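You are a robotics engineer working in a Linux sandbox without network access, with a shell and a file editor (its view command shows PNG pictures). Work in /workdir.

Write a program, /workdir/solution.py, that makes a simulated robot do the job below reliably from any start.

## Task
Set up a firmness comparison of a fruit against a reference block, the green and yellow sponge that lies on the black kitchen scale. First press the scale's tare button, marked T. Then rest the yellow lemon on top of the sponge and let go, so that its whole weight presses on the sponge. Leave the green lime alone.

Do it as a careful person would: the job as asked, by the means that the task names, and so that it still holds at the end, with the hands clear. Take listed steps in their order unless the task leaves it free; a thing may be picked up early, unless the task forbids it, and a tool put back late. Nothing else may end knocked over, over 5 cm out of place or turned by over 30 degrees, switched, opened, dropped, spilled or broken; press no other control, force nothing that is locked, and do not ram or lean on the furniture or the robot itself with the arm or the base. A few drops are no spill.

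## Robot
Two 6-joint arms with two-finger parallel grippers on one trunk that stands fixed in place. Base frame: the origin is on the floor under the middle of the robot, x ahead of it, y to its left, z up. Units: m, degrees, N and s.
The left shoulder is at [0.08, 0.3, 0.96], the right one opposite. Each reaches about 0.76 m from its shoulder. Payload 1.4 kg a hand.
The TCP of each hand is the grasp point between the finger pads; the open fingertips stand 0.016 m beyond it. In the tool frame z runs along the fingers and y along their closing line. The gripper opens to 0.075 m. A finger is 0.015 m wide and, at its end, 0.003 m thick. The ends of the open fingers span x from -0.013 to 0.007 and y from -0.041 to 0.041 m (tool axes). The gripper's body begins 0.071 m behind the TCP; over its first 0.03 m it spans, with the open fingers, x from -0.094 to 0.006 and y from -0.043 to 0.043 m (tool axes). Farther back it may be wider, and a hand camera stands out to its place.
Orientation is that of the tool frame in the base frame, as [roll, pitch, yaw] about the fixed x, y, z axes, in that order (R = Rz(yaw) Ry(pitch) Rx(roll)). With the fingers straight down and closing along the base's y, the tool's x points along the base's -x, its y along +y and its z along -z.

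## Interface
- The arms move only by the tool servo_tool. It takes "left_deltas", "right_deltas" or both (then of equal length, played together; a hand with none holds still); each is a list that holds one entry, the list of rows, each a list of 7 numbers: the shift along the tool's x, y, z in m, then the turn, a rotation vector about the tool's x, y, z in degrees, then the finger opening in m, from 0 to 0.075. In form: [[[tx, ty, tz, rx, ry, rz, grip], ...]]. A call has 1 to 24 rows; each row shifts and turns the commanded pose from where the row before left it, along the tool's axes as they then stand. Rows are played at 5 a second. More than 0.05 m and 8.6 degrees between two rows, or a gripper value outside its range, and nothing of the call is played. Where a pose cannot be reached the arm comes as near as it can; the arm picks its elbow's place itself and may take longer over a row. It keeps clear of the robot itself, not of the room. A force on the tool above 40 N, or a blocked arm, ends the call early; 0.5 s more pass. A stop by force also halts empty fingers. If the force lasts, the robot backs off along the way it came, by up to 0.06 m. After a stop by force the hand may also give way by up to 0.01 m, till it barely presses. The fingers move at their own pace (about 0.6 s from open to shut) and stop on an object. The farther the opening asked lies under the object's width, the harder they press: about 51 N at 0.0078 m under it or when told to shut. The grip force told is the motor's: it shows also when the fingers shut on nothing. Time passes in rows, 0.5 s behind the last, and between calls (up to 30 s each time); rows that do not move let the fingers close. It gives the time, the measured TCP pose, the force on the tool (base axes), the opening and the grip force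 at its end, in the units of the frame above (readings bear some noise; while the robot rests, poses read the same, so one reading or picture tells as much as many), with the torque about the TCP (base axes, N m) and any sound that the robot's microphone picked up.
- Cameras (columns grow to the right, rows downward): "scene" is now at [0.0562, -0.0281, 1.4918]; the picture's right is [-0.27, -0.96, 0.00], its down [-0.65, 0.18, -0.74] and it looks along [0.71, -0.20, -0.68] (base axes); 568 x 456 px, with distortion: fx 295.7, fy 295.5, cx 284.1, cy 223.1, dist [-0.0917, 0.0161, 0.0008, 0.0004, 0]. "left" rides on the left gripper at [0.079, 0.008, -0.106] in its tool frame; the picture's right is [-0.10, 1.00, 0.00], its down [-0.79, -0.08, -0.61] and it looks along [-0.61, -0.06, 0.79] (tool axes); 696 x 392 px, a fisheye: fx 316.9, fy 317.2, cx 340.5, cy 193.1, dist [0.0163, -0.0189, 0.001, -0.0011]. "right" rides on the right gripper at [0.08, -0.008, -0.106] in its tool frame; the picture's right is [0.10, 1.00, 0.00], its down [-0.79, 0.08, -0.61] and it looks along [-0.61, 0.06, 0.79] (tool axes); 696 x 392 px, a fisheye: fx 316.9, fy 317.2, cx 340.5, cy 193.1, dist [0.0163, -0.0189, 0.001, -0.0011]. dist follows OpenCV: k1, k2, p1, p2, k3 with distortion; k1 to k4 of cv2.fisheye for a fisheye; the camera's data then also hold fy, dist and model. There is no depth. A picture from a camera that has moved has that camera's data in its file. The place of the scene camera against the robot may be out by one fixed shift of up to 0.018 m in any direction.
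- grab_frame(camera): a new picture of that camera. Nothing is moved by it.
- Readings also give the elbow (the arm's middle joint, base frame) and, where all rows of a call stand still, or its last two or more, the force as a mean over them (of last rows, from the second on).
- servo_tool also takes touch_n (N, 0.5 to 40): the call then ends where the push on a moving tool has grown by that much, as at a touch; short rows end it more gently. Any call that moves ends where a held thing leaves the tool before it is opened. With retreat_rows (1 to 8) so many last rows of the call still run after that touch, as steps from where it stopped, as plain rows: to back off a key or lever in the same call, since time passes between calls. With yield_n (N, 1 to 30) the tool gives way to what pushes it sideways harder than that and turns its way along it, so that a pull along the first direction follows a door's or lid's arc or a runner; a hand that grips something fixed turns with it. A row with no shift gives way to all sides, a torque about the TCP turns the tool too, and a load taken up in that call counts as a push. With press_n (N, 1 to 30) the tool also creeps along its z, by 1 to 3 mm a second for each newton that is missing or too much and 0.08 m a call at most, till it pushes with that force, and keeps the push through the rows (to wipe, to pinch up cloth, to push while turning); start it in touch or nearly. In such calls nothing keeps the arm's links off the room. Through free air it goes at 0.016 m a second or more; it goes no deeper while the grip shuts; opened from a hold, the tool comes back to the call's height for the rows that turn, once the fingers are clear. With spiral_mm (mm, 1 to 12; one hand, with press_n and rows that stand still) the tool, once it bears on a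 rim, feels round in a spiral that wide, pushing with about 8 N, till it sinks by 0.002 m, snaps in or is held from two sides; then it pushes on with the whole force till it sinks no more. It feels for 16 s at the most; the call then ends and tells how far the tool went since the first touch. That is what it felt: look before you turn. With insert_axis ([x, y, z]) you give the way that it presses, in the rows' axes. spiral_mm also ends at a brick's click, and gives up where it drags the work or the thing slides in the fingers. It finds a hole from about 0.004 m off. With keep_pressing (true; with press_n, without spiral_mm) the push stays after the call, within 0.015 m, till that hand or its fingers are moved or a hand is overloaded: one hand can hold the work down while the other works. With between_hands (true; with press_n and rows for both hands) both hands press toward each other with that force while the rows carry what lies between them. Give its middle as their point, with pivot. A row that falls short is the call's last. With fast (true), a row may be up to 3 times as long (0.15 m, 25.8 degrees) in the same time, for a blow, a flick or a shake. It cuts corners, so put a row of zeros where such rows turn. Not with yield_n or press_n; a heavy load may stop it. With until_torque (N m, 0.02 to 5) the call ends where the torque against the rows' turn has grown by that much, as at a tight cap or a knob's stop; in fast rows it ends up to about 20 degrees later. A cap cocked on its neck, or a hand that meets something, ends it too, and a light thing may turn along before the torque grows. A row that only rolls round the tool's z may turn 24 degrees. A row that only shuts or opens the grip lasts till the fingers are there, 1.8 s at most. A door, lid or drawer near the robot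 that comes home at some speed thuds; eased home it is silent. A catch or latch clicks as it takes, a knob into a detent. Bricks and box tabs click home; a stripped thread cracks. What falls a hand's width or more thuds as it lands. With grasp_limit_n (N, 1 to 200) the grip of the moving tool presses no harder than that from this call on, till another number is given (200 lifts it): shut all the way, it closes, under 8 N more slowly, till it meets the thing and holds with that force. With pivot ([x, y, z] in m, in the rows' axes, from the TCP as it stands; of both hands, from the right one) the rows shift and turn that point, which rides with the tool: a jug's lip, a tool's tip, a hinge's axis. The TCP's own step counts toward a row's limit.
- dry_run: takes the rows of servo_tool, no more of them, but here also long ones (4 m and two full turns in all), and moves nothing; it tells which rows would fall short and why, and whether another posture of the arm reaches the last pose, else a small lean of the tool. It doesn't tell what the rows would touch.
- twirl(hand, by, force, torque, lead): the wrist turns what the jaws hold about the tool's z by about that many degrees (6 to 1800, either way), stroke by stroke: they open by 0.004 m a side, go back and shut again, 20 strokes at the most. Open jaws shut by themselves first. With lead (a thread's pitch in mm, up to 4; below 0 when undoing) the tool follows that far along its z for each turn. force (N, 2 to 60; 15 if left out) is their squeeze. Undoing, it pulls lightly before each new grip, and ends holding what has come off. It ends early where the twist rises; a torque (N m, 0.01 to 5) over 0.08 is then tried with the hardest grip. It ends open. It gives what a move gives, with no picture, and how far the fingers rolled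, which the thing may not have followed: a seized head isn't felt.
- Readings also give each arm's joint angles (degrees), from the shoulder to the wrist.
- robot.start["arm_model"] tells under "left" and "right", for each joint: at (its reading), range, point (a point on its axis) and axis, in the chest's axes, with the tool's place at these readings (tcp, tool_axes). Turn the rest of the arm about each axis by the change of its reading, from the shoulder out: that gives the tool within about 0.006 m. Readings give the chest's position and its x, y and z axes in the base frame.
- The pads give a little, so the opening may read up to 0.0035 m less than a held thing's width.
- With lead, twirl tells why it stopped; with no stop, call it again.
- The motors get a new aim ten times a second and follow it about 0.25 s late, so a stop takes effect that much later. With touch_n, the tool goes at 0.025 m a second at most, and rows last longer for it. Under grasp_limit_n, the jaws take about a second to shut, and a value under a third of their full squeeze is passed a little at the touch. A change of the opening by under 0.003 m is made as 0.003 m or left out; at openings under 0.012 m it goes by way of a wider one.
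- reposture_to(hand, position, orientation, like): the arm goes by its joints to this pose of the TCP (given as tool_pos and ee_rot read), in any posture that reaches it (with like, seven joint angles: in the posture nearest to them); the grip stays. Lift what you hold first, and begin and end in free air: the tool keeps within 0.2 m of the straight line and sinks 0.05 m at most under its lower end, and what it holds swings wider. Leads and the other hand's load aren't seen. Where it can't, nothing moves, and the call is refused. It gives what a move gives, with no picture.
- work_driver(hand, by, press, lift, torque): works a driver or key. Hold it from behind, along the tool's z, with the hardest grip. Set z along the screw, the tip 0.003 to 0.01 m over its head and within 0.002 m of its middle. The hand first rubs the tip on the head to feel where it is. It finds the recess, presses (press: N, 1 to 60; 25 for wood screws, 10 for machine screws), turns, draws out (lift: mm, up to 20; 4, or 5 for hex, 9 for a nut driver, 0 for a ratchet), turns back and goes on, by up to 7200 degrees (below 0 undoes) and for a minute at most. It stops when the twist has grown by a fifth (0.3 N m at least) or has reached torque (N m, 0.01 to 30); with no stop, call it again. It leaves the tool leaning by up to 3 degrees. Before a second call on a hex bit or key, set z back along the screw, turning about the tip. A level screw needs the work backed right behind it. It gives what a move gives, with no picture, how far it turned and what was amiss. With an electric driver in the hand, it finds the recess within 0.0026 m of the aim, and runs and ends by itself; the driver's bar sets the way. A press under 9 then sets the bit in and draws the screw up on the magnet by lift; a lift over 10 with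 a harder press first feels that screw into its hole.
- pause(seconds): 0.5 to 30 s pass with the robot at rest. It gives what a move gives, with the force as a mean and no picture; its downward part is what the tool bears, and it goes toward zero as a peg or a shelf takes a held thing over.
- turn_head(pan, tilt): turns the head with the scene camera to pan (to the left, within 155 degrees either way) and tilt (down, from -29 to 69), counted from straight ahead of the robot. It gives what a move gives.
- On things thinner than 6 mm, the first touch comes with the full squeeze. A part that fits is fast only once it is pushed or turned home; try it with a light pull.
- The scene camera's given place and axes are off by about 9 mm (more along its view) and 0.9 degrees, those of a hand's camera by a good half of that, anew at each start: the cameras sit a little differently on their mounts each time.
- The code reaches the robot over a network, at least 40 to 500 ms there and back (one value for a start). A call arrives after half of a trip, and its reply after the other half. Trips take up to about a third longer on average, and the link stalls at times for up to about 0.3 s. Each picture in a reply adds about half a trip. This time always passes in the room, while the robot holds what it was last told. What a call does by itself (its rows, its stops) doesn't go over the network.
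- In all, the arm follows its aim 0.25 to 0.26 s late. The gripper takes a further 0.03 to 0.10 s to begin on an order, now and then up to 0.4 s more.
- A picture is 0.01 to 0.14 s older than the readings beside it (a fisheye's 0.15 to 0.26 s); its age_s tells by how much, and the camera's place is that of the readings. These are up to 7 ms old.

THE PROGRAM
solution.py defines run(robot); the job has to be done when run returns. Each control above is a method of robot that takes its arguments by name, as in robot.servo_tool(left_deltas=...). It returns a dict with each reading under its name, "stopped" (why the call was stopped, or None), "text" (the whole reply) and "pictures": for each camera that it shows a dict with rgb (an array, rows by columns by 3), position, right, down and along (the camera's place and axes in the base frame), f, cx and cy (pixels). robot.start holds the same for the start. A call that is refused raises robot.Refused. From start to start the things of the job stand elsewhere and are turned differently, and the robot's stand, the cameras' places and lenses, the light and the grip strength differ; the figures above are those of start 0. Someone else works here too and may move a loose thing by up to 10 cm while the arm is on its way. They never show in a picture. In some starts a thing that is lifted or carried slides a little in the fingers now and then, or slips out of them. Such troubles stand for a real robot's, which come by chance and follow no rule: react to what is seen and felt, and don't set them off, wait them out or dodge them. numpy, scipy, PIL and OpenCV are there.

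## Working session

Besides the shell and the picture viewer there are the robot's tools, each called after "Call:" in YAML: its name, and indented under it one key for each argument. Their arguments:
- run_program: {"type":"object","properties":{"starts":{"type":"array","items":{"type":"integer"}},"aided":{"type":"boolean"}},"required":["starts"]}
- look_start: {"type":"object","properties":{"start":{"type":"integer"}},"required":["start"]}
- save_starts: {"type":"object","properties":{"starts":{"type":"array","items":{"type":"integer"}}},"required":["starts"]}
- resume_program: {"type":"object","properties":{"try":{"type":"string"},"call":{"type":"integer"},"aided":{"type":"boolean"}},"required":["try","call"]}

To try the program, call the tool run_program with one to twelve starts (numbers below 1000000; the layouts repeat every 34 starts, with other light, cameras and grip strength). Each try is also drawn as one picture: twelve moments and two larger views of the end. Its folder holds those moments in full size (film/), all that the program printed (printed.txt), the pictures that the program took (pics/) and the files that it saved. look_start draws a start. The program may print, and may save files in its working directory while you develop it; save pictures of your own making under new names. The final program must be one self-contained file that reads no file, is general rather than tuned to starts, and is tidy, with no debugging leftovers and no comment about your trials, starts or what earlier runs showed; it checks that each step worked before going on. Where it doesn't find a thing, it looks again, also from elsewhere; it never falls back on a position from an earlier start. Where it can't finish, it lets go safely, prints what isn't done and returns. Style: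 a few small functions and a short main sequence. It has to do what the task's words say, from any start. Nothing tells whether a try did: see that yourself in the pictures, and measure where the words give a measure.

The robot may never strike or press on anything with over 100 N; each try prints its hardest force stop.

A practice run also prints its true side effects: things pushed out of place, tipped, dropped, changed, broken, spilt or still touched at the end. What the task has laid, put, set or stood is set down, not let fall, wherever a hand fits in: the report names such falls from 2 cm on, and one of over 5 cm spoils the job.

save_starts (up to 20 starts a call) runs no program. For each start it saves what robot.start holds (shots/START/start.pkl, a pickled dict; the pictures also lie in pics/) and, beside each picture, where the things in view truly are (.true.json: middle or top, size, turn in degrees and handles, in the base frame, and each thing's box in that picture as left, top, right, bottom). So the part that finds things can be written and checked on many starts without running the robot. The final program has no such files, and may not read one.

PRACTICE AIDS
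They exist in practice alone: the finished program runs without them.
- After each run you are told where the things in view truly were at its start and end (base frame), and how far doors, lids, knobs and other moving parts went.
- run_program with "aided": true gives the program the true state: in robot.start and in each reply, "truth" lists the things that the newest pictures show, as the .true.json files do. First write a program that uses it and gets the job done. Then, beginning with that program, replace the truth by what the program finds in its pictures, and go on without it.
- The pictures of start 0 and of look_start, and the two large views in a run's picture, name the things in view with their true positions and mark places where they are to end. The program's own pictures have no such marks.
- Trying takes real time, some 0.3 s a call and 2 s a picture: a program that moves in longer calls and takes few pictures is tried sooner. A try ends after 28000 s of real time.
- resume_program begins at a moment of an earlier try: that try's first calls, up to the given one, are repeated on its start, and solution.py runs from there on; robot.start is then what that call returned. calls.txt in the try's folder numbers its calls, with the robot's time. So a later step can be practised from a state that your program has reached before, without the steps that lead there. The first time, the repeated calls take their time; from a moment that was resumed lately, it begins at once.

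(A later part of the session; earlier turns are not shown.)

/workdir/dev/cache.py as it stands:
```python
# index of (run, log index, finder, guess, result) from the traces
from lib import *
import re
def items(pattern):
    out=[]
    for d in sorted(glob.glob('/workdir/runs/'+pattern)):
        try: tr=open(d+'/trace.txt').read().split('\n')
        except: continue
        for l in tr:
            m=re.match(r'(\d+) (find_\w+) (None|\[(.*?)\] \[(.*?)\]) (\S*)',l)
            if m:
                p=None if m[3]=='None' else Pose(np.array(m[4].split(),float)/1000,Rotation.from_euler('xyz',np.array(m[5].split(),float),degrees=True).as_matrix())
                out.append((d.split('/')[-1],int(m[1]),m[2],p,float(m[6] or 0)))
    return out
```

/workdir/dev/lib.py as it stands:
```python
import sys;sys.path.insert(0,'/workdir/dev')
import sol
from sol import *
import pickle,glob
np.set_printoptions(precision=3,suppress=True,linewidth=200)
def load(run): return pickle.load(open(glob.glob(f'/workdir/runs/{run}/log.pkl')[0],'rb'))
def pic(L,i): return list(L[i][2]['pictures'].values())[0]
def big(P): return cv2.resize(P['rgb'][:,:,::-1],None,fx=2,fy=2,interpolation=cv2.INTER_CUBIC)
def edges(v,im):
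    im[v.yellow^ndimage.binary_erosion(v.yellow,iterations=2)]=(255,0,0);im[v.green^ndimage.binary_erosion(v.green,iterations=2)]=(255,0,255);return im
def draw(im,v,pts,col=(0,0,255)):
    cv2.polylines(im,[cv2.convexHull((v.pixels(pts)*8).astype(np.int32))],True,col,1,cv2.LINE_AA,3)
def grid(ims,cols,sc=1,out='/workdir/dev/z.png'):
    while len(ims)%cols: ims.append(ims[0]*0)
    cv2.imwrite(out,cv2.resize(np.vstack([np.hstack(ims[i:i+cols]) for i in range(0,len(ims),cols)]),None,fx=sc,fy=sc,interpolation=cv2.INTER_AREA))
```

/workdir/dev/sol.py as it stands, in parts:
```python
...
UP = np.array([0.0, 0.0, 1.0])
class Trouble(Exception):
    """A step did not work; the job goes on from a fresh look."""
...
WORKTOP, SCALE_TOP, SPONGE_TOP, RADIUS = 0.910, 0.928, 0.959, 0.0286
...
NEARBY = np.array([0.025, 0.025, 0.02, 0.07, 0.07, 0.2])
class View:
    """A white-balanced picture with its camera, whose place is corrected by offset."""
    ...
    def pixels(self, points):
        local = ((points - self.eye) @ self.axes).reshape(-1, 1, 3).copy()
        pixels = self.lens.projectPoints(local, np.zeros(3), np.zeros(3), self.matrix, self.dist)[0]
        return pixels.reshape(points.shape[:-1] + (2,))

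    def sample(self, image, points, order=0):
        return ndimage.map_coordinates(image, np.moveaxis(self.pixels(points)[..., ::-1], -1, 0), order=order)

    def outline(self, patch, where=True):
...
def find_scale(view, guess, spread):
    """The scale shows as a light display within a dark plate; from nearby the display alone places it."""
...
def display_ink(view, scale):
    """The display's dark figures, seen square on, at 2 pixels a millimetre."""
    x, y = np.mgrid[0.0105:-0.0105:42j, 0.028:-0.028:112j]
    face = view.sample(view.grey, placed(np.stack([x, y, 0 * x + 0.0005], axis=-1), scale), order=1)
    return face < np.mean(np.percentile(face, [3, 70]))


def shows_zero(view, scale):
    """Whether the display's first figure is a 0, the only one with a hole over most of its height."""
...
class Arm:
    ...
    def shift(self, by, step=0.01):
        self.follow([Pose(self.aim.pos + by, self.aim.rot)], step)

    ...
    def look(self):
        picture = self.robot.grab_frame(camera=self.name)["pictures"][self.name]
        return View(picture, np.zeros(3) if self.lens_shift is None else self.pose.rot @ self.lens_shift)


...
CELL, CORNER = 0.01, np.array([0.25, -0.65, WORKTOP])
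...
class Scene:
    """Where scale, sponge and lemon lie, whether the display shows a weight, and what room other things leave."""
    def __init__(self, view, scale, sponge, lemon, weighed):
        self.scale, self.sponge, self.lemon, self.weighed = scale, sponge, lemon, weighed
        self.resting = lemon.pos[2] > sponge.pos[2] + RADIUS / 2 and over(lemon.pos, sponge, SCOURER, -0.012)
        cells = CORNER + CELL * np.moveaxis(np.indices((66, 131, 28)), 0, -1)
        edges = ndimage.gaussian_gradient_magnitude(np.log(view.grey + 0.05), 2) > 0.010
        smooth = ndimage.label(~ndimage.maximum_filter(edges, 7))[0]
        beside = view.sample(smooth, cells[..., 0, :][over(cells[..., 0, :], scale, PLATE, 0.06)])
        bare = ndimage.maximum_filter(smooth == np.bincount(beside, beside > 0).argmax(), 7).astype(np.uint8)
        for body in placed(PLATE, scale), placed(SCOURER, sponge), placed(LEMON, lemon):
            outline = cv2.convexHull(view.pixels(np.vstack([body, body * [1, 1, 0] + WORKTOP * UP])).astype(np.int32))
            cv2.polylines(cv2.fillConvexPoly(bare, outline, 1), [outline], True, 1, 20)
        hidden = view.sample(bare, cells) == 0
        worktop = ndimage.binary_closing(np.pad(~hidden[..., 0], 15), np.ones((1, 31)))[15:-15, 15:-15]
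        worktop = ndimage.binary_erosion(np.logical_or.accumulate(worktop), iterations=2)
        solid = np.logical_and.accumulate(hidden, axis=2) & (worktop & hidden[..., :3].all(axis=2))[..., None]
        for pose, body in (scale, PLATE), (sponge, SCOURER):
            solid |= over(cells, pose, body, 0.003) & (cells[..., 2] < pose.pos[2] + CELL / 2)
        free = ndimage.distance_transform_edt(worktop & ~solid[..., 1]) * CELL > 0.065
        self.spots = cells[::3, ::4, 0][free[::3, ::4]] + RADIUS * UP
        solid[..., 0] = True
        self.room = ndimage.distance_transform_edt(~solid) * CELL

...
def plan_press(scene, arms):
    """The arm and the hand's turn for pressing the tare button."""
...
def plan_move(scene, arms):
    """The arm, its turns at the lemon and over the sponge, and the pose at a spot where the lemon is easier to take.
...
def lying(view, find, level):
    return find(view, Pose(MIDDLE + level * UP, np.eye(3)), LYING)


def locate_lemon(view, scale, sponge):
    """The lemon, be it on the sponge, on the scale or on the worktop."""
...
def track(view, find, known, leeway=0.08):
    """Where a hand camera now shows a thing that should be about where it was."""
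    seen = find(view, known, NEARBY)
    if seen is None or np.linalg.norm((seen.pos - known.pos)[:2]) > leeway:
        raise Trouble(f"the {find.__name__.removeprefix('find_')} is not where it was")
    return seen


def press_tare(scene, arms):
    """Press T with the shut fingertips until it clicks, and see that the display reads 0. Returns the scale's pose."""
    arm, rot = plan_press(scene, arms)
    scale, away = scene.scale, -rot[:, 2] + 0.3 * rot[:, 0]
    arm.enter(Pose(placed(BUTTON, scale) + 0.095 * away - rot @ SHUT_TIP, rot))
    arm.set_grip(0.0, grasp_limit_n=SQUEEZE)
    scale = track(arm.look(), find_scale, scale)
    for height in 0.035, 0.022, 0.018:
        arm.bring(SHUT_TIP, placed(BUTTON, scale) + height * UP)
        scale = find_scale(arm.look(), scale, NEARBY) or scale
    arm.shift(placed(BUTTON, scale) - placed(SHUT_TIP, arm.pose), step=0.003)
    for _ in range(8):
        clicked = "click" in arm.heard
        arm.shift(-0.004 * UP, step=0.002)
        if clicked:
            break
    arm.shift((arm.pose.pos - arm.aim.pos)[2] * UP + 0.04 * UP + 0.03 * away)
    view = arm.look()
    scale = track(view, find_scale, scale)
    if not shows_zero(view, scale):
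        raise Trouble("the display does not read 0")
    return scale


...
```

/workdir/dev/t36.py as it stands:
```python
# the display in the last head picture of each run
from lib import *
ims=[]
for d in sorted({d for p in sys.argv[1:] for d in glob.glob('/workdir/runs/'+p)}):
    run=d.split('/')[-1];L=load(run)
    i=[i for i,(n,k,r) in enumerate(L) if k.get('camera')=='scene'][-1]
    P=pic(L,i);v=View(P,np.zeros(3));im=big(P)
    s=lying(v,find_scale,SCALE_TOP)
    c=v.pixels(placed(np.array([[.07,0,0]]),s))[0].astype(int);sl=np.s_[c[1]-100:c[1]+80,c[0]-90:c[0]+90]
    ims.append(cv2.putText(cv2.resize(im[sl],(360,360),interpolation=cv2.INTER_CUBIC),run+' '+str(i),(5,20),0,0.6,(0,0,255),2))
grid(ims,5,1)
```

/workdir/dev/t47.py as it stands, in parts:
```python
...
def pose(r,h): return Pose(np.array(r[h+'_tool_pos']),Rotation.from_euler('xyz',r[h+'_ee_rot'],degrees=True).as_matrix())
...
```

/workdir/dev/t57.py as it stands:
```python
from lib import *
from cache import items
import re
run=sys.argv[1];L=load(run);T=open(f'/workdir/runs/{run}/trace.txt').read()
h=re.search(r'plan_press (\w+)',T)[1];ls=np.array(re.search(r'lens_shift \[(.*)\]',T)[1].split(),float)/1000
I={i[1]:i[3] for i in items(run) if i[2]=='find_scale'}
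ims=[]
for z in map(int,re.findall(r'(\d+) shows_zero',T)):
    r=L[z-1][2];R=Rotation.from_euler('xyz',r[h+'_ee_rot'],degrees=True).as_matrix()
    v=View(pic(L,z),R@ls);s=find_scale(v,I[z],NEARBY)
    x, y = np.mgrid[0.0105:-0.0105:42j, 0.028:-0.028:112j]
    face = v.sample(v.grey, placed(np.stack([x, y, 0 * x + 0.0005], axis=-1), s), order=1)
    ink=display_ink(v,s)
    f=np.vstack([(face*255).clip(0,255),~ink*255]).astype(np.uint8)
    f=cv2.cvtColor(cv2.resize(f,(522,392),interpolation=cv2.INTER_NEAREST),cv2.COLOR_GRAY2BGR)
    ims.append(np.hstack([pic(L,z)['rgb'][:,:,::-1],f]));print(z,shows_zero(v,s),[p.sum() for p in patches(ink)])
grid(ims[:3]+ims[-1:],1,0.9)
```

View /workdir/dev/z.png

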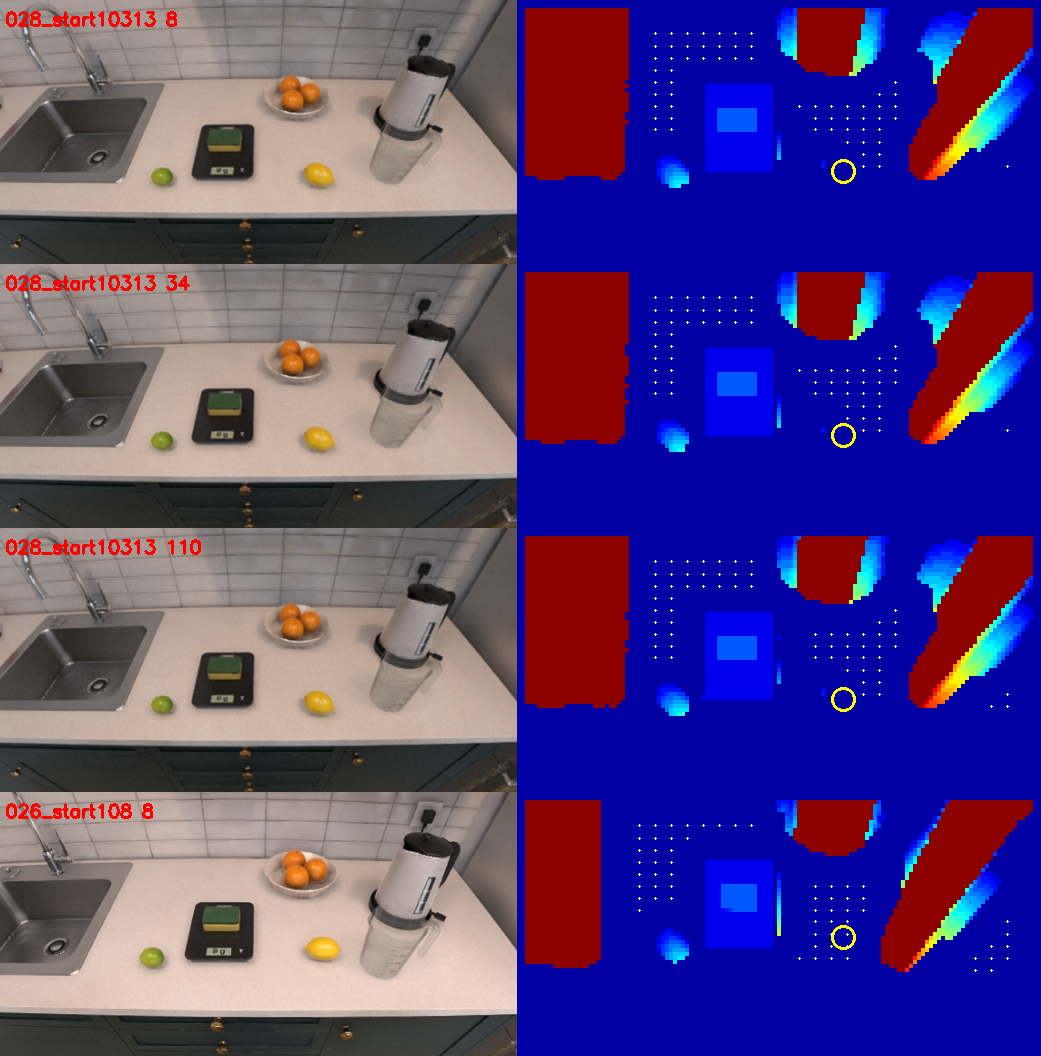

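```bash
cd /workdir/dev; cp sol.py sol_v6.py; python - <<'E'
s=open('sol.py').read()
def rep(old,new):
    global s
    assert s.count(old)==1,old
    s=s.replace(old,new)
rep('''        solid = np.logical_and.accumulate(hidden, axis=2) & (worktop & hidden[..., :3].all(axis=2))[..., None]
''','''        taken = ndimage.binary_opening(worktop & hidden[..., :3].all(axis=2), np.ones((3, 3)))
        solid = np.logical_and.accumulate(hidden, axis=2) & taken[..., None]
''')
rep('''    def sample(self, image, points, order=0):
        return ndimage.map_coordinates(image, np.moveaxis(self.pixels(points)[..., ::-1], -1, 0), order=order)
''','''    def sample(self, image, points, order=0, unseen=0):
        return ndimage.map_coordinates(image, np.moveaxis(self.pixels(points)[..., ::-1], -1, 0), order=order, cval=unseen)
''')
rep('''scale), order=1)
    return face < np.mean(np.percentile(face, [3, 70]))
''','''scale), order=1, unseen=np.nan)
    return face < np.mean(np.nanpercentile(face, [3, 70]))
''')
rep('''    arm.shift((arm.pose.pos - arm.aim.pos)[2] * UP + 0.04 * UP + 0.03 * away)
    view = arm.look()
    scale = track(view, find_scale, scale)
    if not shows_zero(view, scale):
        raise Trouble("the display does not read 0")
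    return scale
''','''    for back in (arm.pose.pos - arm.aim.pos)[2] * UP + 0.04 * UP + 0.03 * away, 0.05 * away * [1, 1, 0]:
        arm.shift(back)
        view = arm.look()
        seen = find_scale(view, scale, NEARBY)
        if seen and shows_zero(view, seen):
            return seen
    raise Trouble("the display does not read 0")
''')
open('sol.py','w').write(s)
E
python t57.py 028_start10313
cat > t58.py <<'E'
from lib import *
import sol_v6 as old, os
from multiprocessing import Pool
class A:
    def __init__(s,n,side): s.name,s.side=n,side
hl=lambda R:None if R is None else (round(np.degrees(np.arctan2(-R[0,1],R[1,1]))),round(np.degrees(np.arcsin(-R[2,0]))))
def one(run):
    L=pickle.load(open(run+'/log.pkl','rb'))
    I=[i for i,(n,k,r) in enumerate(L) if k.get('camera')=='scene']
    v=View(pic(L,I[0]),np.zeros(3))
    sc=lying(v,find_scale,SCALE_TOP);sp=lying(v,find_sponge,SPONGE_TOP);le=sc and sp and locate_lemon(v,sc,sp)
    if not le: return run+' none'
    arms=[A('left',1),A('right',-1)];out=[]
    for M in old,sol:
        S=M.Scene(v,sc,sp,le,False);a,r=M.plan_press(S,arms);b,take,put,spot=M.plan_move(S,arms)
        lime=(sc.pos+[-0.025,0.16,0]-CORNER)/CELL
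        c=(S.room[int(lime[0])-7:int(lime[0])+8,int(lime[1])-5:int(lime[1])+6,3]==0).sum()
        out.append((a.name,hl(r),b.name,hl(take),hl(put),int(c)))
    return f"{int(run.split('start')[1])%34:2d} {run[-14:]:14s} {out[1]}"+(f"  | old {out[0]}" if out[0][:5]!=out[1][:5] or out[1][5]<0.7*out[0][5] else '')
sel=[r for r in sorted(glob.glob('/workdir/runs/02[2-8]*')) if os.path.exists(r+'/log.pkl')]
with Pool(2) as p: R=p.map(one,sel)
for l in sorted(R):
    if '|' in l or 'none' in l: print(l)
print(len(R),sorted(int(l.split('|')[0].strip()[:-1].split()[-1]) for l in R if 'none' not in l))
E
python t58.py
```

```text
28 True [np.int64(417), np.int64(343)]
52 True [np.int64(404), np.int64(326)]
80 True [np.int64(397), np.int64(329)]
104 True [np.int64(419), np.int64(350)]
130 True [np.int64(417), np.int64(356)]
 1 /024_start3027 ('left', (-5, 30), 'left', (-80, 50), (0, 50), 37)  | old ('left', (-5, 30), 'left', (-80, 46), (0, 50), 38)
 2 uns/022_start2 ('left', (-10, 30), 'left', (-20, 54), (0, 54), 40)  | old ('left', (5, 34), 'left', (-20, 54), (0, 54), 40)
 2 uns/027_start2 ('left', (-10, 30), 'left', (-20, 54), (0, 54), 40)  | old ('left', (5, 34), 'right', (15, 50), None, 40)
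 3 ns/026_start71 ('left', (-5, 34), 'right', (20, 34), None, 47)  | old ('left', (-15, 34), 'right', (20, 34), None, 47)
 5 s/026_start141 ('left', (-10, 34), 'left', (-30, 54), None, 39)  | old ('left', (-30, 34), 'left', (-30, 54), None, 39)
 6 s/026_start108 ('left', (-10, 34), 'right', (-45, 46), None, 40)  | old ('left', (-50, 46), 'right', (-45, 46), None, 41)
 7 028_start10241 ('right', (10, 30), 'right', (-25, 50), (20, 54), 37)  | old ('right', (10, 30), 'right', (-30, 46), (20, 54), 37)
 7 ns/023_start41 ('left', (0, 34), 'right', (-30, 50), (30, 58), 41)  | old ('left', (0, 34), 'right', (-15, 50), (30, 58), 41)
 8 /024_start2014 ('left', (0, 26), 'left', (5, 50), (0, 50), 50)  | old ('left', (0, 26), 'left', (-10, 46), (0, 46), 50)
 8 uns/027_start8 ('left', (0, 26), 'left', (0, 50), (0, 50), 44)  | old ('left', (0, 26), 'left', (5, 50), (0, 50), 45)
11 028_start10313 ('left', (-5, 30), 'right', (55, 26), None, 44)  | old ('left', (-40, 34), 'right', (55, 30), None, 44)
12 028_start10348 ('left', (0, 34), 'left', (-95, 50), (-5, 50), 53)  | old ('left', (-10, 34), 'left', (-95, 50), (-5, 50), 53)
13 ns/023_start47 ('right', (10, 26), 'right', (-40, 50), (15, 50), 42)  | old ('right', (10, 26), 'right', (-45, 46), (15, 50), 42)
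13 ns/027_start13 ('right', (0, 30), 'right', (-40, 50), (25, 50), 38)  | old ('right', (0, 30), 'right', (-50, 46), (25, 50), 41)
14 028_start10384 ('left', (0, 30), 'right', (-30, 34), None, 39)  | old ('left', (-5, 30), 'right', (-30, 34), None, 41)
14 ns/023_start48 ('left', (0, 26), 'right', (-35, 38), None, 43)  | old ('left', (0, 26), 'right', (-40, 42), None, 44)
16 028_start10454 ('right', (10, 30), 'right', (5, 50), (20, 54), 38)  | old ('right', (10, 30), 'right', (10, 50), (20, 54), 38)
17 028_start10489 ('left', (0, 26), 'left', (-40, 46), (0, 46), 45)  | old ('left', (0, 26), 'left', (-35, 46), (0, 46), 45)
22 028_start10596 ('left', (0, 30), 'right', (35, 50), (25, 54), 31)  | old ('right', (25, 30), 'right', (35, 50), (20, 54), 31)
23 ns/022_start23 ('left', (0, 26), 'right', (60, 50), (30, 58), 30)  | old ('left', (-5, 26), 'right', (60, 50), (30, 58), 30)
28 ns/022_start28 ('left', (-5, 30), 'right', (15, 26), None, 39)  | old ('left', (-5, 30), 'right', (10, 34), None, 39)
30 ns/022_start30 ('left', (0, 34), 'left', (-25, 50), (0, 54), 45)  | old ('left', (0, 34), 'left', (-40, 50), (0, 54), 45)
31 ns/022_start31 ('left', (-5, 34), 'left', (-70, 50), (-10, 50), 61)  | old ('left', (-5, 34), 'left', (-75, 46), (-10, 50), 61)
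68 [30, 31, 31, 34, 35, 35, 35, 35, 35, 35, 35, 36, 36, 36, 37, 37, 37, 37, 37, 37, 37, 37, 37, 37, 37, 37, 38, 38, 38, 38, 38, 39, 39, 39, 39, 39, 39, 39, 40, 40, 40, 40, 40, 41, 41, 41, 41, 42, 42, 42, 42, 42, 42, 42, 43, 44, 44, 45, 45, 45, 45, 47, 50, 53, 54, 61, 63, 63]
```

```bash
cd /workdir; cat dev/sol.py dev/log_wrap.py > solution.py; python -c "
print([(n,n%34) for n in [20400+l+34*k for k,l in enumerate([0,2,23,25,26,27,28,29,30,31,32])]])"
```

```text
[(20400, 0), (20436, 2), (20491, 23), (20527, 25), (20562, 26), (20597, 27), (20632, 28), (20667, 29), (20702, 30), (20737, 31), (20772, 32)]
```

Call:
run_program:
  starts: [10313,20400,20436,20491,20527,20562,20597,20632,20667,20702,20737,20772]

```text
start 10313: the program ran to its end; ended at 193 s after 107 calls; force stops 0; side effects: none; picture: runs/029_start10313/film.png
truly, at the start (base frame, m): kitchen scale tare button middle [0.496, 0.06, 0.929], slid to -0.0 (shut 0.0, open 0.002); lemon middle [0.474, -0.142, 0.938]; sponge middle [0.6, 0.115, 0.944]; lime middle [0.472, 0.275, 0.933]; measuring jug middle [0.51, -0.365, 0.982], turned -90.0 degrees; kitchen scale middle [0.582, 0.115, 0.919], turned -90.0 degrees; top sink run drawer middle [0.624, 0.055, 0.787], slid to 0.0 (shut 0.0, open 0.475); kettle switch middle [0.649, -0.553, 0.948], turned to 0.0 degrees (shut 0.0, open 14.0); right sink run cupboard door middle [0.426, -0.495, 0.515], turned to 0.0 degrees (shut 0.0, open 94.0)
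truly, at the end (base frame, m): kitchen scale tare button middle [0.496, 0.06, 0.929], slid to -0.0 (shut 0.0, open 0.002); lemon middle [0.597, 0.114, 0.987]; sponge middle [0.6, 0.115, 0.944]; measuring jug middle [0.51, -0.365, 0.982], turned -90.0 degrees; lime middle [0.472, 0.275, 0.933]
truly, parts that move: kitchen scale tare button slides from 0 (shut) to 2 (open) mm: -0 at the start, -0 to 2 on the way, -0 at the end; top sink run drawer slides from 0 (shut) to 475 (open) mm: 0 at the start, 0 to 0 on the way, 0 at the end; kettle switch turns from 0 (shut) to 14 (open) degrees: 0 at the start, 0 to 0 on the way, 0 at the end; right sink run cupboard door turns from 0 (shut) to 94 (open) degrees: 0 at the start, 0 to 0 on the way, 0 at the end; second sink run drawer slides from 0 (shut) to 475 (open) mm: 0 at the start, 0 to 0 on the way, 0 at the end; kettle lid turns from 0 (shut) to 82 (open) degrees: -0 at the start, -0 to -0 on the way, -0 at the end
Done: the scale is tared, the lemon rests on the sponge and the display shows its weight.

start 20400: the program ran to its end; ended at 132 s after 72 calls; force stops 0; side effects: none; picture: runs/029_start20400/film.png
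truly, at the start (base frame, m): kitchen scale tare button middle [0.531, 0.019, 0.929], slid to -0.0 (shut 0.0, open 0.002); lemon middle [0.546, -0.067, 0.938]; sponge middle [0.635, 0.074, 0.944]; lime middle [0.507, 0.234, 0.933]; measuring jug middle [0.51, -0.315, 0.982], turned -90.0 degrees; top sink run drawer middle [0.624, 0.105, 0.787], slid to 0.0 (shut 0.0, open 0.475); kitchen scale middle [0.617, 0.074, 0.919], turned -90.0 degrees; kettle switch middle [0.649, -0.503, 0.948], turned to 0.0 degrees (shut 0.0, open 14.0); right sink run cupboard door middle [0.426, -0.445, 0.515], turned to 0.0 degrees (shut 0.0, open 94.0); second sink run drawer middle [0.624, 0.105, 0.641], slid to 0.0 (shut 0.0, open 0.475)
truly, at the end (base frame, m): kitchen scale tare button middle [0.531, 0.019, 0.929], slid to -0.0 (shut 0.0, open 0.002); lemon middle [0.638, 0.068, 0.986]; sponge middle [0.635, 0.074, 0.944]; measuring jug middle [0.51, -0.315, 0.982], turned -90.0 degrees; lime middle [0.507, 0.234, 0.933]
truly, parts that move: kitchen scale tare button slides from 0 (shut) to 2 (open) mm: -0 at the start, -0 to 2 on the way, -0 at the end; top sink run drawer slides from 0 (shut) to 475 (open) mm: 0 at the start, 0 to 0 on the way, 0 at the end; kettle switch turns from 0 (shut) to 14 (open) degrees: 0 at the start, 0 to 0 on the way, 0 at the end; right sink run cupboard door turns from 0 (shut) to 94 (open) degrees: 0 at the start, 0 to 0 on the way, 0 at the end; second sink run drawer slides from 0 (shut) to 475 (open) mm: 0 at the start, 0 to 0 on the way, 0 at the end; kettle lid turns from 0 (shut) to 82 (open) degrees: -0 at the start, -0 to -0 on the way, -0 at the end
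Done: the scale is tared, the lemon rests on the sponge and the display shows its weight.

start 20436: the program ran to its end; ended at 131 s after 68 calls; force stops 0; side effects: none; picture: runs/029_start20436/film.png
truly, at the start (base frame, m): kitchen scale tare button middle [0.531, 0.094, 0.929], slid to -0.0 (shut 0.0, open 0.002); lemon middle [0.624, -0.002, 0.938]; sponge middle [0.635, 0.149, 0.944]; lime middle [0.507, 0.309, 0.933]; measuring jug middle [0.51, -0.365, 0.982], turned -90.0 degrees; kitchen scale middle [0.617, 0.149, 0.919], turned -90.0 degrees; top sink run drawer middle [0.624, 0.055, 0.787], slid to 0.0 (shut 0.0, open 0.475); kettle switch middle [0.649, -0.553, 0.948], turned to 0.0 degrees (shut 0.0, open 14.0); right sink run cupboard door middle [0.426, -0.495, 0.515], turned to 0.0 degrees (shut 0.0, open 94.0); kettle base middle [0.721, -0.468, 0.921], turned -70.0 degrees
truly, at the end (base frame, m): kitchen scale tare button middle [0.531, 0.094, 0.929], slid to -0.0 (shut 0.0, open 0.002); lemon middle [0.633, 0.149, 0.987]; sponge middle [0.635, 0.149, 0.944]; measuring jug middle [0.51, -0.365, 0.982], turned -90.0 degrees; lime middle [0.507, 0.309, 0.933]
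truly, parts that move: kitchen scale tare button slides from 0 (shut) to 2 (open) mm: -0 at the start, -0 to 2 on the way, -0 at the end; top sink run drawer slides from 0 (shut) to 475 (open) mm: 0 at the start, 0 to 0 on the way, 0 at the end; kettle switch turns from 0 (shut) to 14 (open) degrees: 0 at the start, 0 to 0 on the way, 0 at the end; right sink run cupboard door turns from 0 (shut) to 94 (open) degrees: 0 at the start, 0 to 0 on the way, 0 at the end; second sink run drawer slides from 0 (shut) to 475 (open) mm: 0 at the start, 0 to 0 on the way, 0 at the end; third sink run drawer slides from 0 (shut) to 475 (open) mm: 0 at the start, 0 to 0 on the way, 0 at the end
Done: the scale is tared, the lemon rests on the sponge and the display shows its weight.

start 20491: the program ran to its end; ended at 212 s after 104 calls; force stops 0; side effects: none; picture: runs/029_start20491/film.png
truly, at the start (base frame, m): kitchen scale tare button middle [0.442, 0.06, 0.929], slid to -0.0 (shut 0.0, open 0.002); lemon middle [0.429, -0.116, 0.938]; sponge middle [0.546, 0.115, 0.944]; lime middle [0.418, 0.275, 0.933]; measuring jug middle [0.51, -0.365, 0.982], turned -90.0 degrees; kitchen scale middle [0.528, 0.115, 0.919], turned -90.0 degrees; top sink run drawer middle [0.624, 0.055, 0.787], slid to 0.0 (shut 0.0, open 0.475); kettle switch middle [0.649, -0.553, 0.948], turned to 0.0 degrees (shut 0.0, open 14.0); right sink run cupboard door middle [0.426, -0.495, 0.515], turned to 0.0 degrees (shut 0.0, open 94.0); kettle base middle [0.721, -0.468, 0.921], turned -70.0 degrees; second sink run drawer middle [0.624, 0.055, 0.641], slid to 0.0 (shut 0.0, open 0.475)
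truly, at the end (base frame, m): kitchen scale tare button middle [0.442, 0.06, 0.929], slid to -0.0 (shut 0.0, open 0.002); lemon middle [0.547, 0.116, 0.987]; sponge middle [0.546, 0.115, 0.944]; lime middle [0.418, 0.275, 0.933]; measuring jug middle [0.51, -0.365, 0.982], turned -90.0 degrees
truly, parts that move: kitchen scale tare button slides from 0 (shut) to 2 (open) mm: -0 at the start, -0 to 1.2 on the way, -0 at the end; top sink run drawer slides from 0 (shut) to 475 (open) mm: 0 at the start, 0 to 0 on the way, 0 at the end; kettle switch turns from 0 (shut) to 14 (open) degrees: 0 at the start, 0 to 0 on the way, 0 at the end; right sink run cupboard door turns from 0 (shut) to 94 (open) degrees: 0 at the start, 0 to 0 on the way, 0 at the end; second sink run drawer slides from 0 (shut) to 475 (open) mm: 0 at the start, 0 to 0 on the way, 0 at the end; kettle lid turns from 0 (shut) to 82 (open) degrees: -0 at the start, -0 to -0 on the way, -0 at the end
Done: the scale is tared, the lemon rests on the sponge and the display shows its weight.

start 20527: the program ran to its end; ended at 202 s after 101 calls; force stops 0; side effects: none; picture: runs/029_start20527/film.png
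truly, at the start (base frame, m): kitchen scale tare button middle [0.468, -0.04, 0.929], slid to -0.0 (shut 0.0, open 0.002); lemon middle [0.535, -0.134, 0.938]; sponge middle [0.572, 0.015, 0.944]; lime middle [0.444, 0.175, 0.933]; measuring jug middle [0.51, -0.465, 0.982], turned -90.0 degrees; kitchen scale middle [0.554, 0.015, 0.919], turned -90.0 degrees; top sink run drawer middle [0.624, -0.045, 0.787], slid to 0.0 (shut 0.0, open 0.475)
truly, at the end (base frame, m): kitchen scale tare button middle [0.468, -0.04, 0.929], slid to -0.0 (shut 0.0, open 0.002); lemon middle [0.57, 0.01, 0.986]; sponge middle [0.572, 0.016, 0.944]; measuring jug middle [0.51, -0.465, 0.982], turned -90.0 degrees; lime middle [0.444, 0.175, 0.933]
truly, parts that move: kitchen scale tare button slides from 0 (shut) to 2 (open) mm: -0 at the start, -0 to 2 on the way, -0 at the end; top sink run drawer slides from 0 (shut) to 475 (open) mm: 0 at the start, 0 to 0 on the way, 0 at the end; second sink run drawer slides from 0 (shut) to 475 (open) mm: 0 at the start, 0 to 0 on the way, 0 at the end
Done: the scale is tared, the lemon rests on the sponge and the display shows its weight.

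start 20562: the program ran to its end; ended at 193 s after 95 calls; force stops 0; side effects: none; picture: runs/029_start20562/film.png
truly, at the start (base frame, m): kitchen scale tare button middle [0.531, -0.071, 0.929], slid to -0.0 (shut 0.0, open 0.002); lemon middle [0.426, -0.206, 0.938]; sponge middle [0.635, -0.016, 0.944]; measuring jug middle [0.51, -0.415, 0.982], turned -90.0 degrees; lime middle [0.507, 0.144, 0.933]; kitchen scale middle [0.617, -0.016, 0.919], turned -90.0 degrees; top sink run drawer middle [0.624, 0.005, 0.787], slid to 0.0 (shut 0.0, open 0.475)
truly, at the end (base frame, m): kitchen scale tare button middle [0.531, -0.071, 0.929], slid to -0.0 (shut 0.0, open 0.002); lemon middle [0.634, -0.018, 0.986]; sponge middle [0.636, -0.015, 0.944]; measuring jug middle [0.51, -0.415, 0.982], turned -90.0 degrees
truly, parts that move: kitchen scale tare button slides from 0 (shut) to 2 (open) mm: -0 at the start, -0 to 1.5 on the way, -0 at the end; top sink run drawer slides from 0 (shut) to 475 (open) mm: 0 at the start, 0 to 0 on the way, 0 at the end; second sink run drawer slides from 0 (shut) to 475 (open) mm: 0 at the start, 0 to 0 on the way, 0 at the end; kettle lid turns from 0 (shut) to 82 (open) degrees: -0 at the start, -0 to -0 on the way, -0 at the end; kettle switch turns from 0 (shut) to 14 (open) degrees: 0 at the start, 0 to 0 on the way, 0 at the end
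Done: the scale is tared, the lemon rests on the sponge and the display shows its weight.

start 20597: the program ran to its end; ended at 202 s after 103 calls; force stops 0; side effects: none; picture: runs/029_start20597/film.png
truly, at the start (base frame, m): kitchen scale tare button middle [0.512, 0.01, 0.929], slid to -0.0 (shut 0.0, open 0.002); lemon middle [0.556, -0.223, 0.938]; sponge middle [0.616, 0.065, 0.944]; lime middle [0.488, 0.225, 0.933]; measuring jug middle [0.46, -0.415, 0.982], turned -90.0 degrees; kitchen scale middle [0.598, 0.065, 0.919], turned -90.0 degrees; kettle switch middle [0.599, -0.603, 0.948], turned to 0.0 degrees (shut 0.0, open 14.0)
truly, at the end (base frame, m): kitchen scale tare button middle [0.512, 0.01, 0.929], slid to -0.0 (shut 0.0, open 0.002); lemon middle [0.62, 0.067, 0.986]; sponge middle [0.616, 0.065, 0.944]; measuring jug middle [0.46, -0.415, 0.982], turned -90.0 degrees; lime middle [0.488, 0.225, 0.933]; kettle switch middle [0.599, -0.603, 0.948], turned to 0.0 degrees (shut 0.0, open 14.0); kettle lid middle [0.673, -0.521, 1.125], turned to -0.0 degrees (shut 0.0, open 82.0)
truly, parts that move: kitchen scale tare button slides from 0 (shut) to 2 (open) mm: -0 at the start, -0 to 1.9 on the way, -0 at the end; kettle switch turns from 0 (shut) to 14 (open) degrees: 0 at the start, 0 to 0 on the way, 0 at the end; kettle lid turns from 0 (shut) to 82 (open) degrees: -0 at the start, -0 to -0 on the way, -0 at the end; top sink run drawer slides from 0 (shut) to 475 (open) mm: 0 at the start, 0 to 0 on the way, 0 at the end; second sink run drawer slides from 0 (shut) to 475 (open) mm: 0 at the start, 0 to 0 on the way, 0 at the end
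Done: the scale is tared, the lemon rests on the sponge and the display shows its weight.

start 20632: the program ran to its end; ended at 276 s after 135 calls; force stops 0; side effects: none; picture: runs/029_start20632/film.png
truly, at the start (base frame, m): kitchen scale tare button middle [0.531, 0.092, 0.929], slid to -0.0 (shut 0.0, open 0.002); lemon middle [0.526, -0.183, 0.938]; sponge middle [0.635, 0.147, 0.944]; lime middle [0.507, 0.307, 0.933]; measuring jug middle [0.51, -0.365, 0.982], turned -90.0 degrees; kitchen scale middle [0.617, 0.147, 0.919], turned -90.0 degrees; top sink run drawer middle [0.624, 0.055, 0.787], slid to 0.0 (shut 0.0, open 0.475); kettle switch middle [0.649, -0.553, 0.948], turned to 0.0 degrees (shut 0.0, open 14.0); right sink run cupboard door middle [0.426, -0.495, 0.515], turned to 0.0 degrees (shut 0.0, open 94.0); kettle base middle [0.721, -0.468, 0.921], turned -70.0 degrees
truly, at the end (base frame, m): kitchen scale tare button middle [0.531, 0.092, 0.929], slid to -0.0 (shut 0.0, open 0.002); lemon middle [0.636, 0.151, 0.986]; sponge middle [0.635, 0.147, 0.944]; measuring jug middle [0.51, -0.365, 0.982], turned -90.0 degrees; lime middle [0.507, 0.307, 0.933]
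truly, parts that move: kitchen scale tare button slides from 0 (shut) to 2 (open) mm: -0 at the start, -0 to 2 on the way, -0 at the end; top sink run drawer slides from 0 (shut) to 475 (open) mm: 0 at the start, 0 to 0 on the way, 0 at the end; kettle switch turns from 0 (shut) to 14 (open) degrees: 0 at the start, 0 to 0 on the way, 0 at the end; right sink run cupboard door turns from 0 (shut) to 94 (open) degrees: 0 at the start, 0 to 0 on the way, 0 at the end; second sink run drawer slides from 0 (shut) to 475 (open) mm: 0 at the start, 0 to 0 on the way, 0 at the end; kettle lid turns from 0 (shut) to 82 (open) degrees: -0 at the start, -0 to -0 on the way, -0 at the end
Done: the scale is tared, the lemon rests on the sponge and the display shows its weight.

start 20667: the program ran to its end; ended at 230 s after 109 calls; force stops 0; side effects: none; picture: runs/029_start20667/film.png
truly, at the start (base frame, m): kitchen scale tare button middle [0.531, -0.019, 0.929], slid to -0.0 (shut 0.0, open 0.002); lemon middle [0.518, -0.126, 0.938]; sponge middle [0.635, 0.036, 0.944]; measuring jug middle [0.51, -0.365, 0.982], turned -90.0 degrees; lime middle [0.507, 0.196, 0.933]; kitchen scale middle [0.617, 0.036, 0.919], turned -90.0 degrees; top sink run drawer middle [0.624, 0.055, 0.787], slid to 0.0 (shut 0.0, open 0.475); kettle switch middle [0.649, -0.553, 0.948], turned to 0.0 degrees (shut 0.0, open 14.0); right sink run cupboard door middle [0.426, -0.495, 0.515], turned to 0.0 degrees (shut 0.0, open 94.0); kettle base middle [0.721, -0.468, 0.921], turned -70.0 degrees
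truly, at the end (base frame, m): kitchen scale tare button middle [0.531, -0.019, 0.929], slid to -0.0 (shut 0.0, open 0.002); lemon middle [0.634, 0.037, 0.987]; sponge middle [0.635, 0.036, 0.944]; measuring jug middle [0.51, -0.365, 0.982], turned -90.0 degrees
truly, parts that move: kitchen scale tare button slides from 0 (shut) to 2 (open) mm: -0 at the start, -0 to 1.9 on the way, -0 at the end; top sink run drawer slides from 0 (shut) to 475 (open) mm: 0 at the start, 0 to 0 on the way, 0 at the end; kettle switch turns from 0 (shut) to 14 (open) degrees: 0 at the start, 0 to 0 on the way, 0 at the end; right sink run cupboard door turns from 0 (shut) to 94 (open) degrees: 0 at the start, 0 to 0 on the way, 0 at the end; second sink run drawer slides from 0 (shut) to 475 (open) mm: 0 at the start, 0 to 0 on the way, 0 at the end; kettle lid turns from 0 (shut) to 82 (open) degrees: -0 at the start, -0 to -0 on the way, -0 at the end
Done: the scale is tared, the lemon rests on the sponge and the display shows its weight.

start 20702: the program ran to its end; ended at 305 s after 169 calls; force stops 0; side effects: none; picture: runs/029_start20702/film.png
truly, at the start (base frame, m): kitchen scale tare button middle [0.531, 0.1, 0.929], slid to -0.0 (shut 0.0, open 0.002); lemon middle [0.441, 0.002, 0.938]; sponge middle [0.635, 0.155, 0.944]; lime middle [0.507, 0.315, 0.933]; measuring jug middle [0.511, -0.364, 0.982], turned -91.0 degrees; kitchen scale middle [0.617, 0.155, 0.919], turned -90.0 degrees; top sink run drawer middle [0.624, 0.055, 0.787], slid to 0.0 (shut 0.0, open 0.475); kettle switch middle [0.649, -0.553, 0.948], turned to 0.0 degrees (shut 0.0, open 14.0); right sink run cupboard door middle [0.426, -0.495, 0.515], turned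 to 0.0 degrees (shut 0.0, open 94.0); kettle base middle [0.721, -0.468, 0.921], turned -70.0 degrees
truly, at the end (base frame, m): kitchen scale tare button middle [0.531, 0.1, 0.929], slid to -0.0 (shut 0.0, open 0.002); lemon middle [0.633, 0.158, 0.987]; sponge middle [0.633, 0.155, 0.944]; measuring jug middle [0.511, -0.364, 0.982], turned -91.0 degrees; lime middle [0.507, 0.315, 0.933]
truly, parts that move: kitchen scale tare button slides from 0 (shut) to 2 (open) mm: -0 at the start, -0 to 2 on the way, -0 at the end; top sink run drawer slides from 0 (shut) to 475 (open) mm: 0 at the start, 0 to 0 on the way, 0 at the end; kettle switch turns from 0 (shut) to 14 (open) degrees: 0 at the start, 0 to 0 on the way, 0 at the end; right sink run cupboard door turns from 0 (shut) to 94 (open) degrees: 0 at the start, 0 to 0 on the way, 0 at the end; second sink run drawer slides from 0 (shut) to 475 (open) mm: 0 at the start, 0 to 0 on the way, 0 at the end
Done: the scale is tared, the lemon rests on the sponge and the display shows its weight.

start 20737: the program ran to its end; ended at 128 s after 66 calls; force stops 0; side effects: none; picture: runs/029_start20737/film.png
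truly, at the start (base frame, m): kitchen scale tare button middle [0.531, 0.037, 0.929], slid to -0.0 (shut 0.0, open 0.002); lemon middle [0.458, -0.066, 0.938]; sponge middle [0.635, 0.092, 0.944]; lime middle [0.507, 0.252, 0.933]; measuring jug middle [0.51, -0.465, 0.982], turned -90.0 degrees; kitchen scale middle [0.617, 0.092, 0.919], turned -90.0 degrees; top sink run drawer middle [0.624, -0.045, 0.787], slid to 0.0 (shut 0.0, open 0.475)
truly, at the end (base frame, m): kitchen scale tare button middle [0.531, 0.037, 0.929], slid to -0.0 (shut 0.0, open 0.002); lemon middle [0.639, 0.087, 0.986]; sponge middle [0.635, 0.092, 0.944]; measuring jug middle [0.51, -0.465, 0.982], turned -90.0 degrees; lime middle [0.507, 0.252, 0.933]
truly, parts that move: kitchen scale tare button slides from 0 (shut) to 2 (open) mm: -0 at the start, -0 to 1.2 on the way, -0 at the end; top sink run drawer slides from 0 (shut) to 475 (open) mm: 0 at the start, 0 to 0 on the way, 0 at the end; second sink run drawer slides from 0 (shut) to 475 (open) mm: 0 at the start, 0 to 0 on the way, 0 at the end
Done: the scale is tared, the lemon rests on the sponge and the display shows its weight.

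start 20772: the program ran to its end; ended at 139 s after 73 calls; force stops 0; side effects: none; picture: runs/029_start20772/film.png
truly, at the start (base frame, m): kitchen scale tare button middle [0.531, -0.04, 0.929], slid to -0.0 (shut 0.0, open 0.002); lemon middle [0.588, -0.207, 0.938]; sponge middle [0.635, 0.015, 0.944]; measuring jug middle [0.51, -0.365, 0.982], turned -90.0 degrees; lime middle [0.507, 0.175, 0.933]; top sink run drawer middle [0.624, 0.055, 0.787], slid to 0.0 (shut 0.0, open 0.475); kitchen scale middle [0.617, 0.015, 0.919], turned -90.0 degrees; kettle switch middle [0.649, -0.553, 0.948], turned to 0.0 degrees (shut 0.0, open 14.0); right sink run cupboard door middle [0.426, -0.495, 0.515], turned to 0.0 degrees (shut 0.0, open 94.0); kettle base middle [0.721, -0.468, 0.921], turned -70.0 degrees
truly, at the end (base frame, m): kitchen scale tare button middle [0.531, -0.04, 0.929], slid to -0.0 (shut 0.0, open 0.002); lemon middle [0.64, 0.021, 0.986]; sponge middle [0.635, 0.015, 0.944]; measuring jug middle [0.51, -0.365, 0.982], turned -90.0 degrees
truly, parts that move: kitchen scale tare button slides from 0 (shut) to 2 (open) mm: -0 at the start, -0 to 2 on the way, -0 at the end; top sink run drawer slides from 0 (shut) to 475 (open) mm: 0 at the start, 0 to 0 on the way, 0 at the end; kettle switch turns from 0 (shut) to 14 (open) degrees: 0 at the start, 0 to 0 on the way, 0 at the end; right sink run cupboard door turns from 0 (shut) to 94 (open) degrees: 0 at the start, 0 to 0 on the way, 0 at the end; second sink run drawer slides from 0 (shut) to 475 (open) mm: 0 at the start, 0 to 0 on the way, 0 at the end; kettle lid turns from 0 (shut) to 82 (open) degrees: -0 at the start, -0 to -0 on the way, -0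 at the end
Done: the scale is tared, the lemon rests on the sponge and the display shows its weight.
```

```bash
cd /workdir/dev; sed -i 's/grid(ims,5,1)/grid(ims,6,0.7)/' t36.py; python t36.py '028*' '029*'; python t52.py '029*' | cut -c1-175 | awk '{print}' | head -30
```

```text
start10313 40 right hd 55 lean 22 spot skew [2, 2, 5, 9] w 0.0543 open 0.075 at [ 460. -118.  923.] then  [ 454.5 -121.5  939. ] [  0.   0. 167.] 0.92 ['False'] 
start10313 71 left hd -10 lean 46  skew [-7, -9, -4, -15] w 0.0544 open 0.075 at [607. 115. 980.] then  [599.2 107.4 988.2] [ 0. -0. -9.] 0.91 ['True'] 
start20400 41 left hd -60 lean 50  skew [-26, -25, -23, -29] w 0.0591 open 0.0745 at [645.  67. 998.] then  [635.8  68.8 987.8] [ -0.   0. -30.] 0.98 ['True'] 
start20436 38 left hd -15 lean 54  skew [1, -2, -6, -17] w 0.0542 open 0.075 at [644. 152. 986.] then  [633.7 146.3 988.2] [  -0.    0. -178.] 0.97 ['True'] 
start20491 38 right hd 60 lean 50  skew [-1, -1, -6, 31] w 0.0547 open 0.075 at [556. 115. 975.] then  [557.1 119.5 988.6] [   0.    0. -130.] 0.86 ['False'] 
start20491 74 right hd 50 lean 62  skew [-3, -1, 1, -26] w 0.0547 open 0.0747 at [562. 113. 977.] then  [556.8 117.2 989. ] [   0.    0. -171.] 0.81 ['True'] 
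start20527 40 right hd -35 lean 46  skew [-29, -29, -27, 39] w 0.058 open 0.0749 at [ 572.   24. 1005.] then  [564.9  26.3 988.5] [   0.    0. -169.] 0.70 ['False'] 
start20527 69 left hd 10 lean 54  skew [1, 0, 0, 17] w 0.0543 open 0.0749 at [574.   3. 993.] then  [570.   27.6 989.1] [-0. -0. -1.] 0.88 ['True'] 
start20562 36 right hd 65 lean 50  skew [14, 16, 17, 30] w 0.0558 open 0.0749 at [640.  -8. 990.] then  [631.3  -0.  988. ] [  -0.    0. -143.] 0.96 ['False'] 
start20562 64 right hd 35 lean 58  skew [-2, 0, 1, -1] w 0.0542 open 0.0749 at [642. -13. 992.] then  [629.5  -5.7 988. ] [  -0.    0. -163.] 0.95 ['True'] 
start20597 36 right hd 30 lean 30 spot skew [2, 2, 4, 9] w 0.0542 open 0.0749 at [ 476. -119.  937.] then  [ 484.  -126.7  938.7] [ -0.   0. 167.] 0.97 ['False'] 
start20597 65 left hd -15 lean 50  skew [-3, -3, -1, -9] w 0.0542 open 0.0749 at [627.  61. 994.] then  [636.9  66.8 988.5] [ -0.   0. 163.] 0.89 ['True'] 
start20632 41 right hd 20 lean 26 spot skew [5, 5, 6, 9] w 0.0544 open 0.075 at [488. -78. 941.] then  [493.2 -90.5 938.8] [  0.   0. 176.] 0.97 ['False'] 
start20632 69 left hd -5 lean 50  skew [-1, -2, 0, -20] w 0.0544 open 0.075 at [649. 151. 970.] then  [648.2 152.3 988.3] [  0.   0. 169.] 0.95 ['False'] 
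start20632 102 left hd -10 lean 54  skew [-1, -2, -2, -3] w 0.0544 open 0.075 at [648. 153. 971.] then  [649.3 149.8 988.4] [  0.   0. 176.] 0.96 ['True'] 
start20667 38 left hd -65 lean 50  skew [-27, -26, -26, -42] w 0.0582 open 0.075 at [643.  37. 975.] then  [625.2  33.2 987.3] [ -0.   0. -35.] 0.93 ['False'] 
start20667 77 left hd -35 lean 58  skew [-2, -3, 0, -26] w 0.0545 open 0.075 at [644.  40. 984.] then  [622.6  35.7 987.3] [  0.  -0. 178.] 0.94 ['True'] 
start20702 40 left hd -10 lean 46  skew [-5, -6, -6, -11] w 0.0542 open 0.075 at [642. 149. 989.] then  [631.2 168.8 988. ] [  0.   0. 165.] 0.81 ['False'] 
start20702 72 left hd -15 lean 50  skew [-3, -6, -6, -4] w 0.0548 open 0.0747 at [642. 153. 989.] then  [632.3 167.4 988. ] [ -0.   0. 177.] 0.83 ['False'] 
start20702 105 left hd -5 lean 50  skew [2, 0, -4, 5] w 0.0545 open 0.0745 at [639. 152. 987.] then  [631.  165.5 987.9] [ -0.   0. 180.] 0.83 ['False'] 
start20702 140 left hd 0 lean 50  skew [1, 2, -2, -2] w 0.0545 open 0.075 at [642. 153. 992.] then  [633.7 165.  987.9] [   0.    0. -180.] 0.98 ['True'] 
start20737 40 left hd -75 lean 50  skew [2, 4, 4, 17] w 0.0544 open 0.0749 at [ 644.   86. 1000.] then  [647.9  79.5 988.1] [-0. -0. -8.] 0.97 ['True'] 
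start20772 39 right hd -40 lean 50  skew [-14, -18, -16, -27] w 0.0544 open 0.0751 at [649.  19. 973.] then  [653.8  19.7 988.6] [  -0.    0. -165.] 0.97 ['True'] 
```

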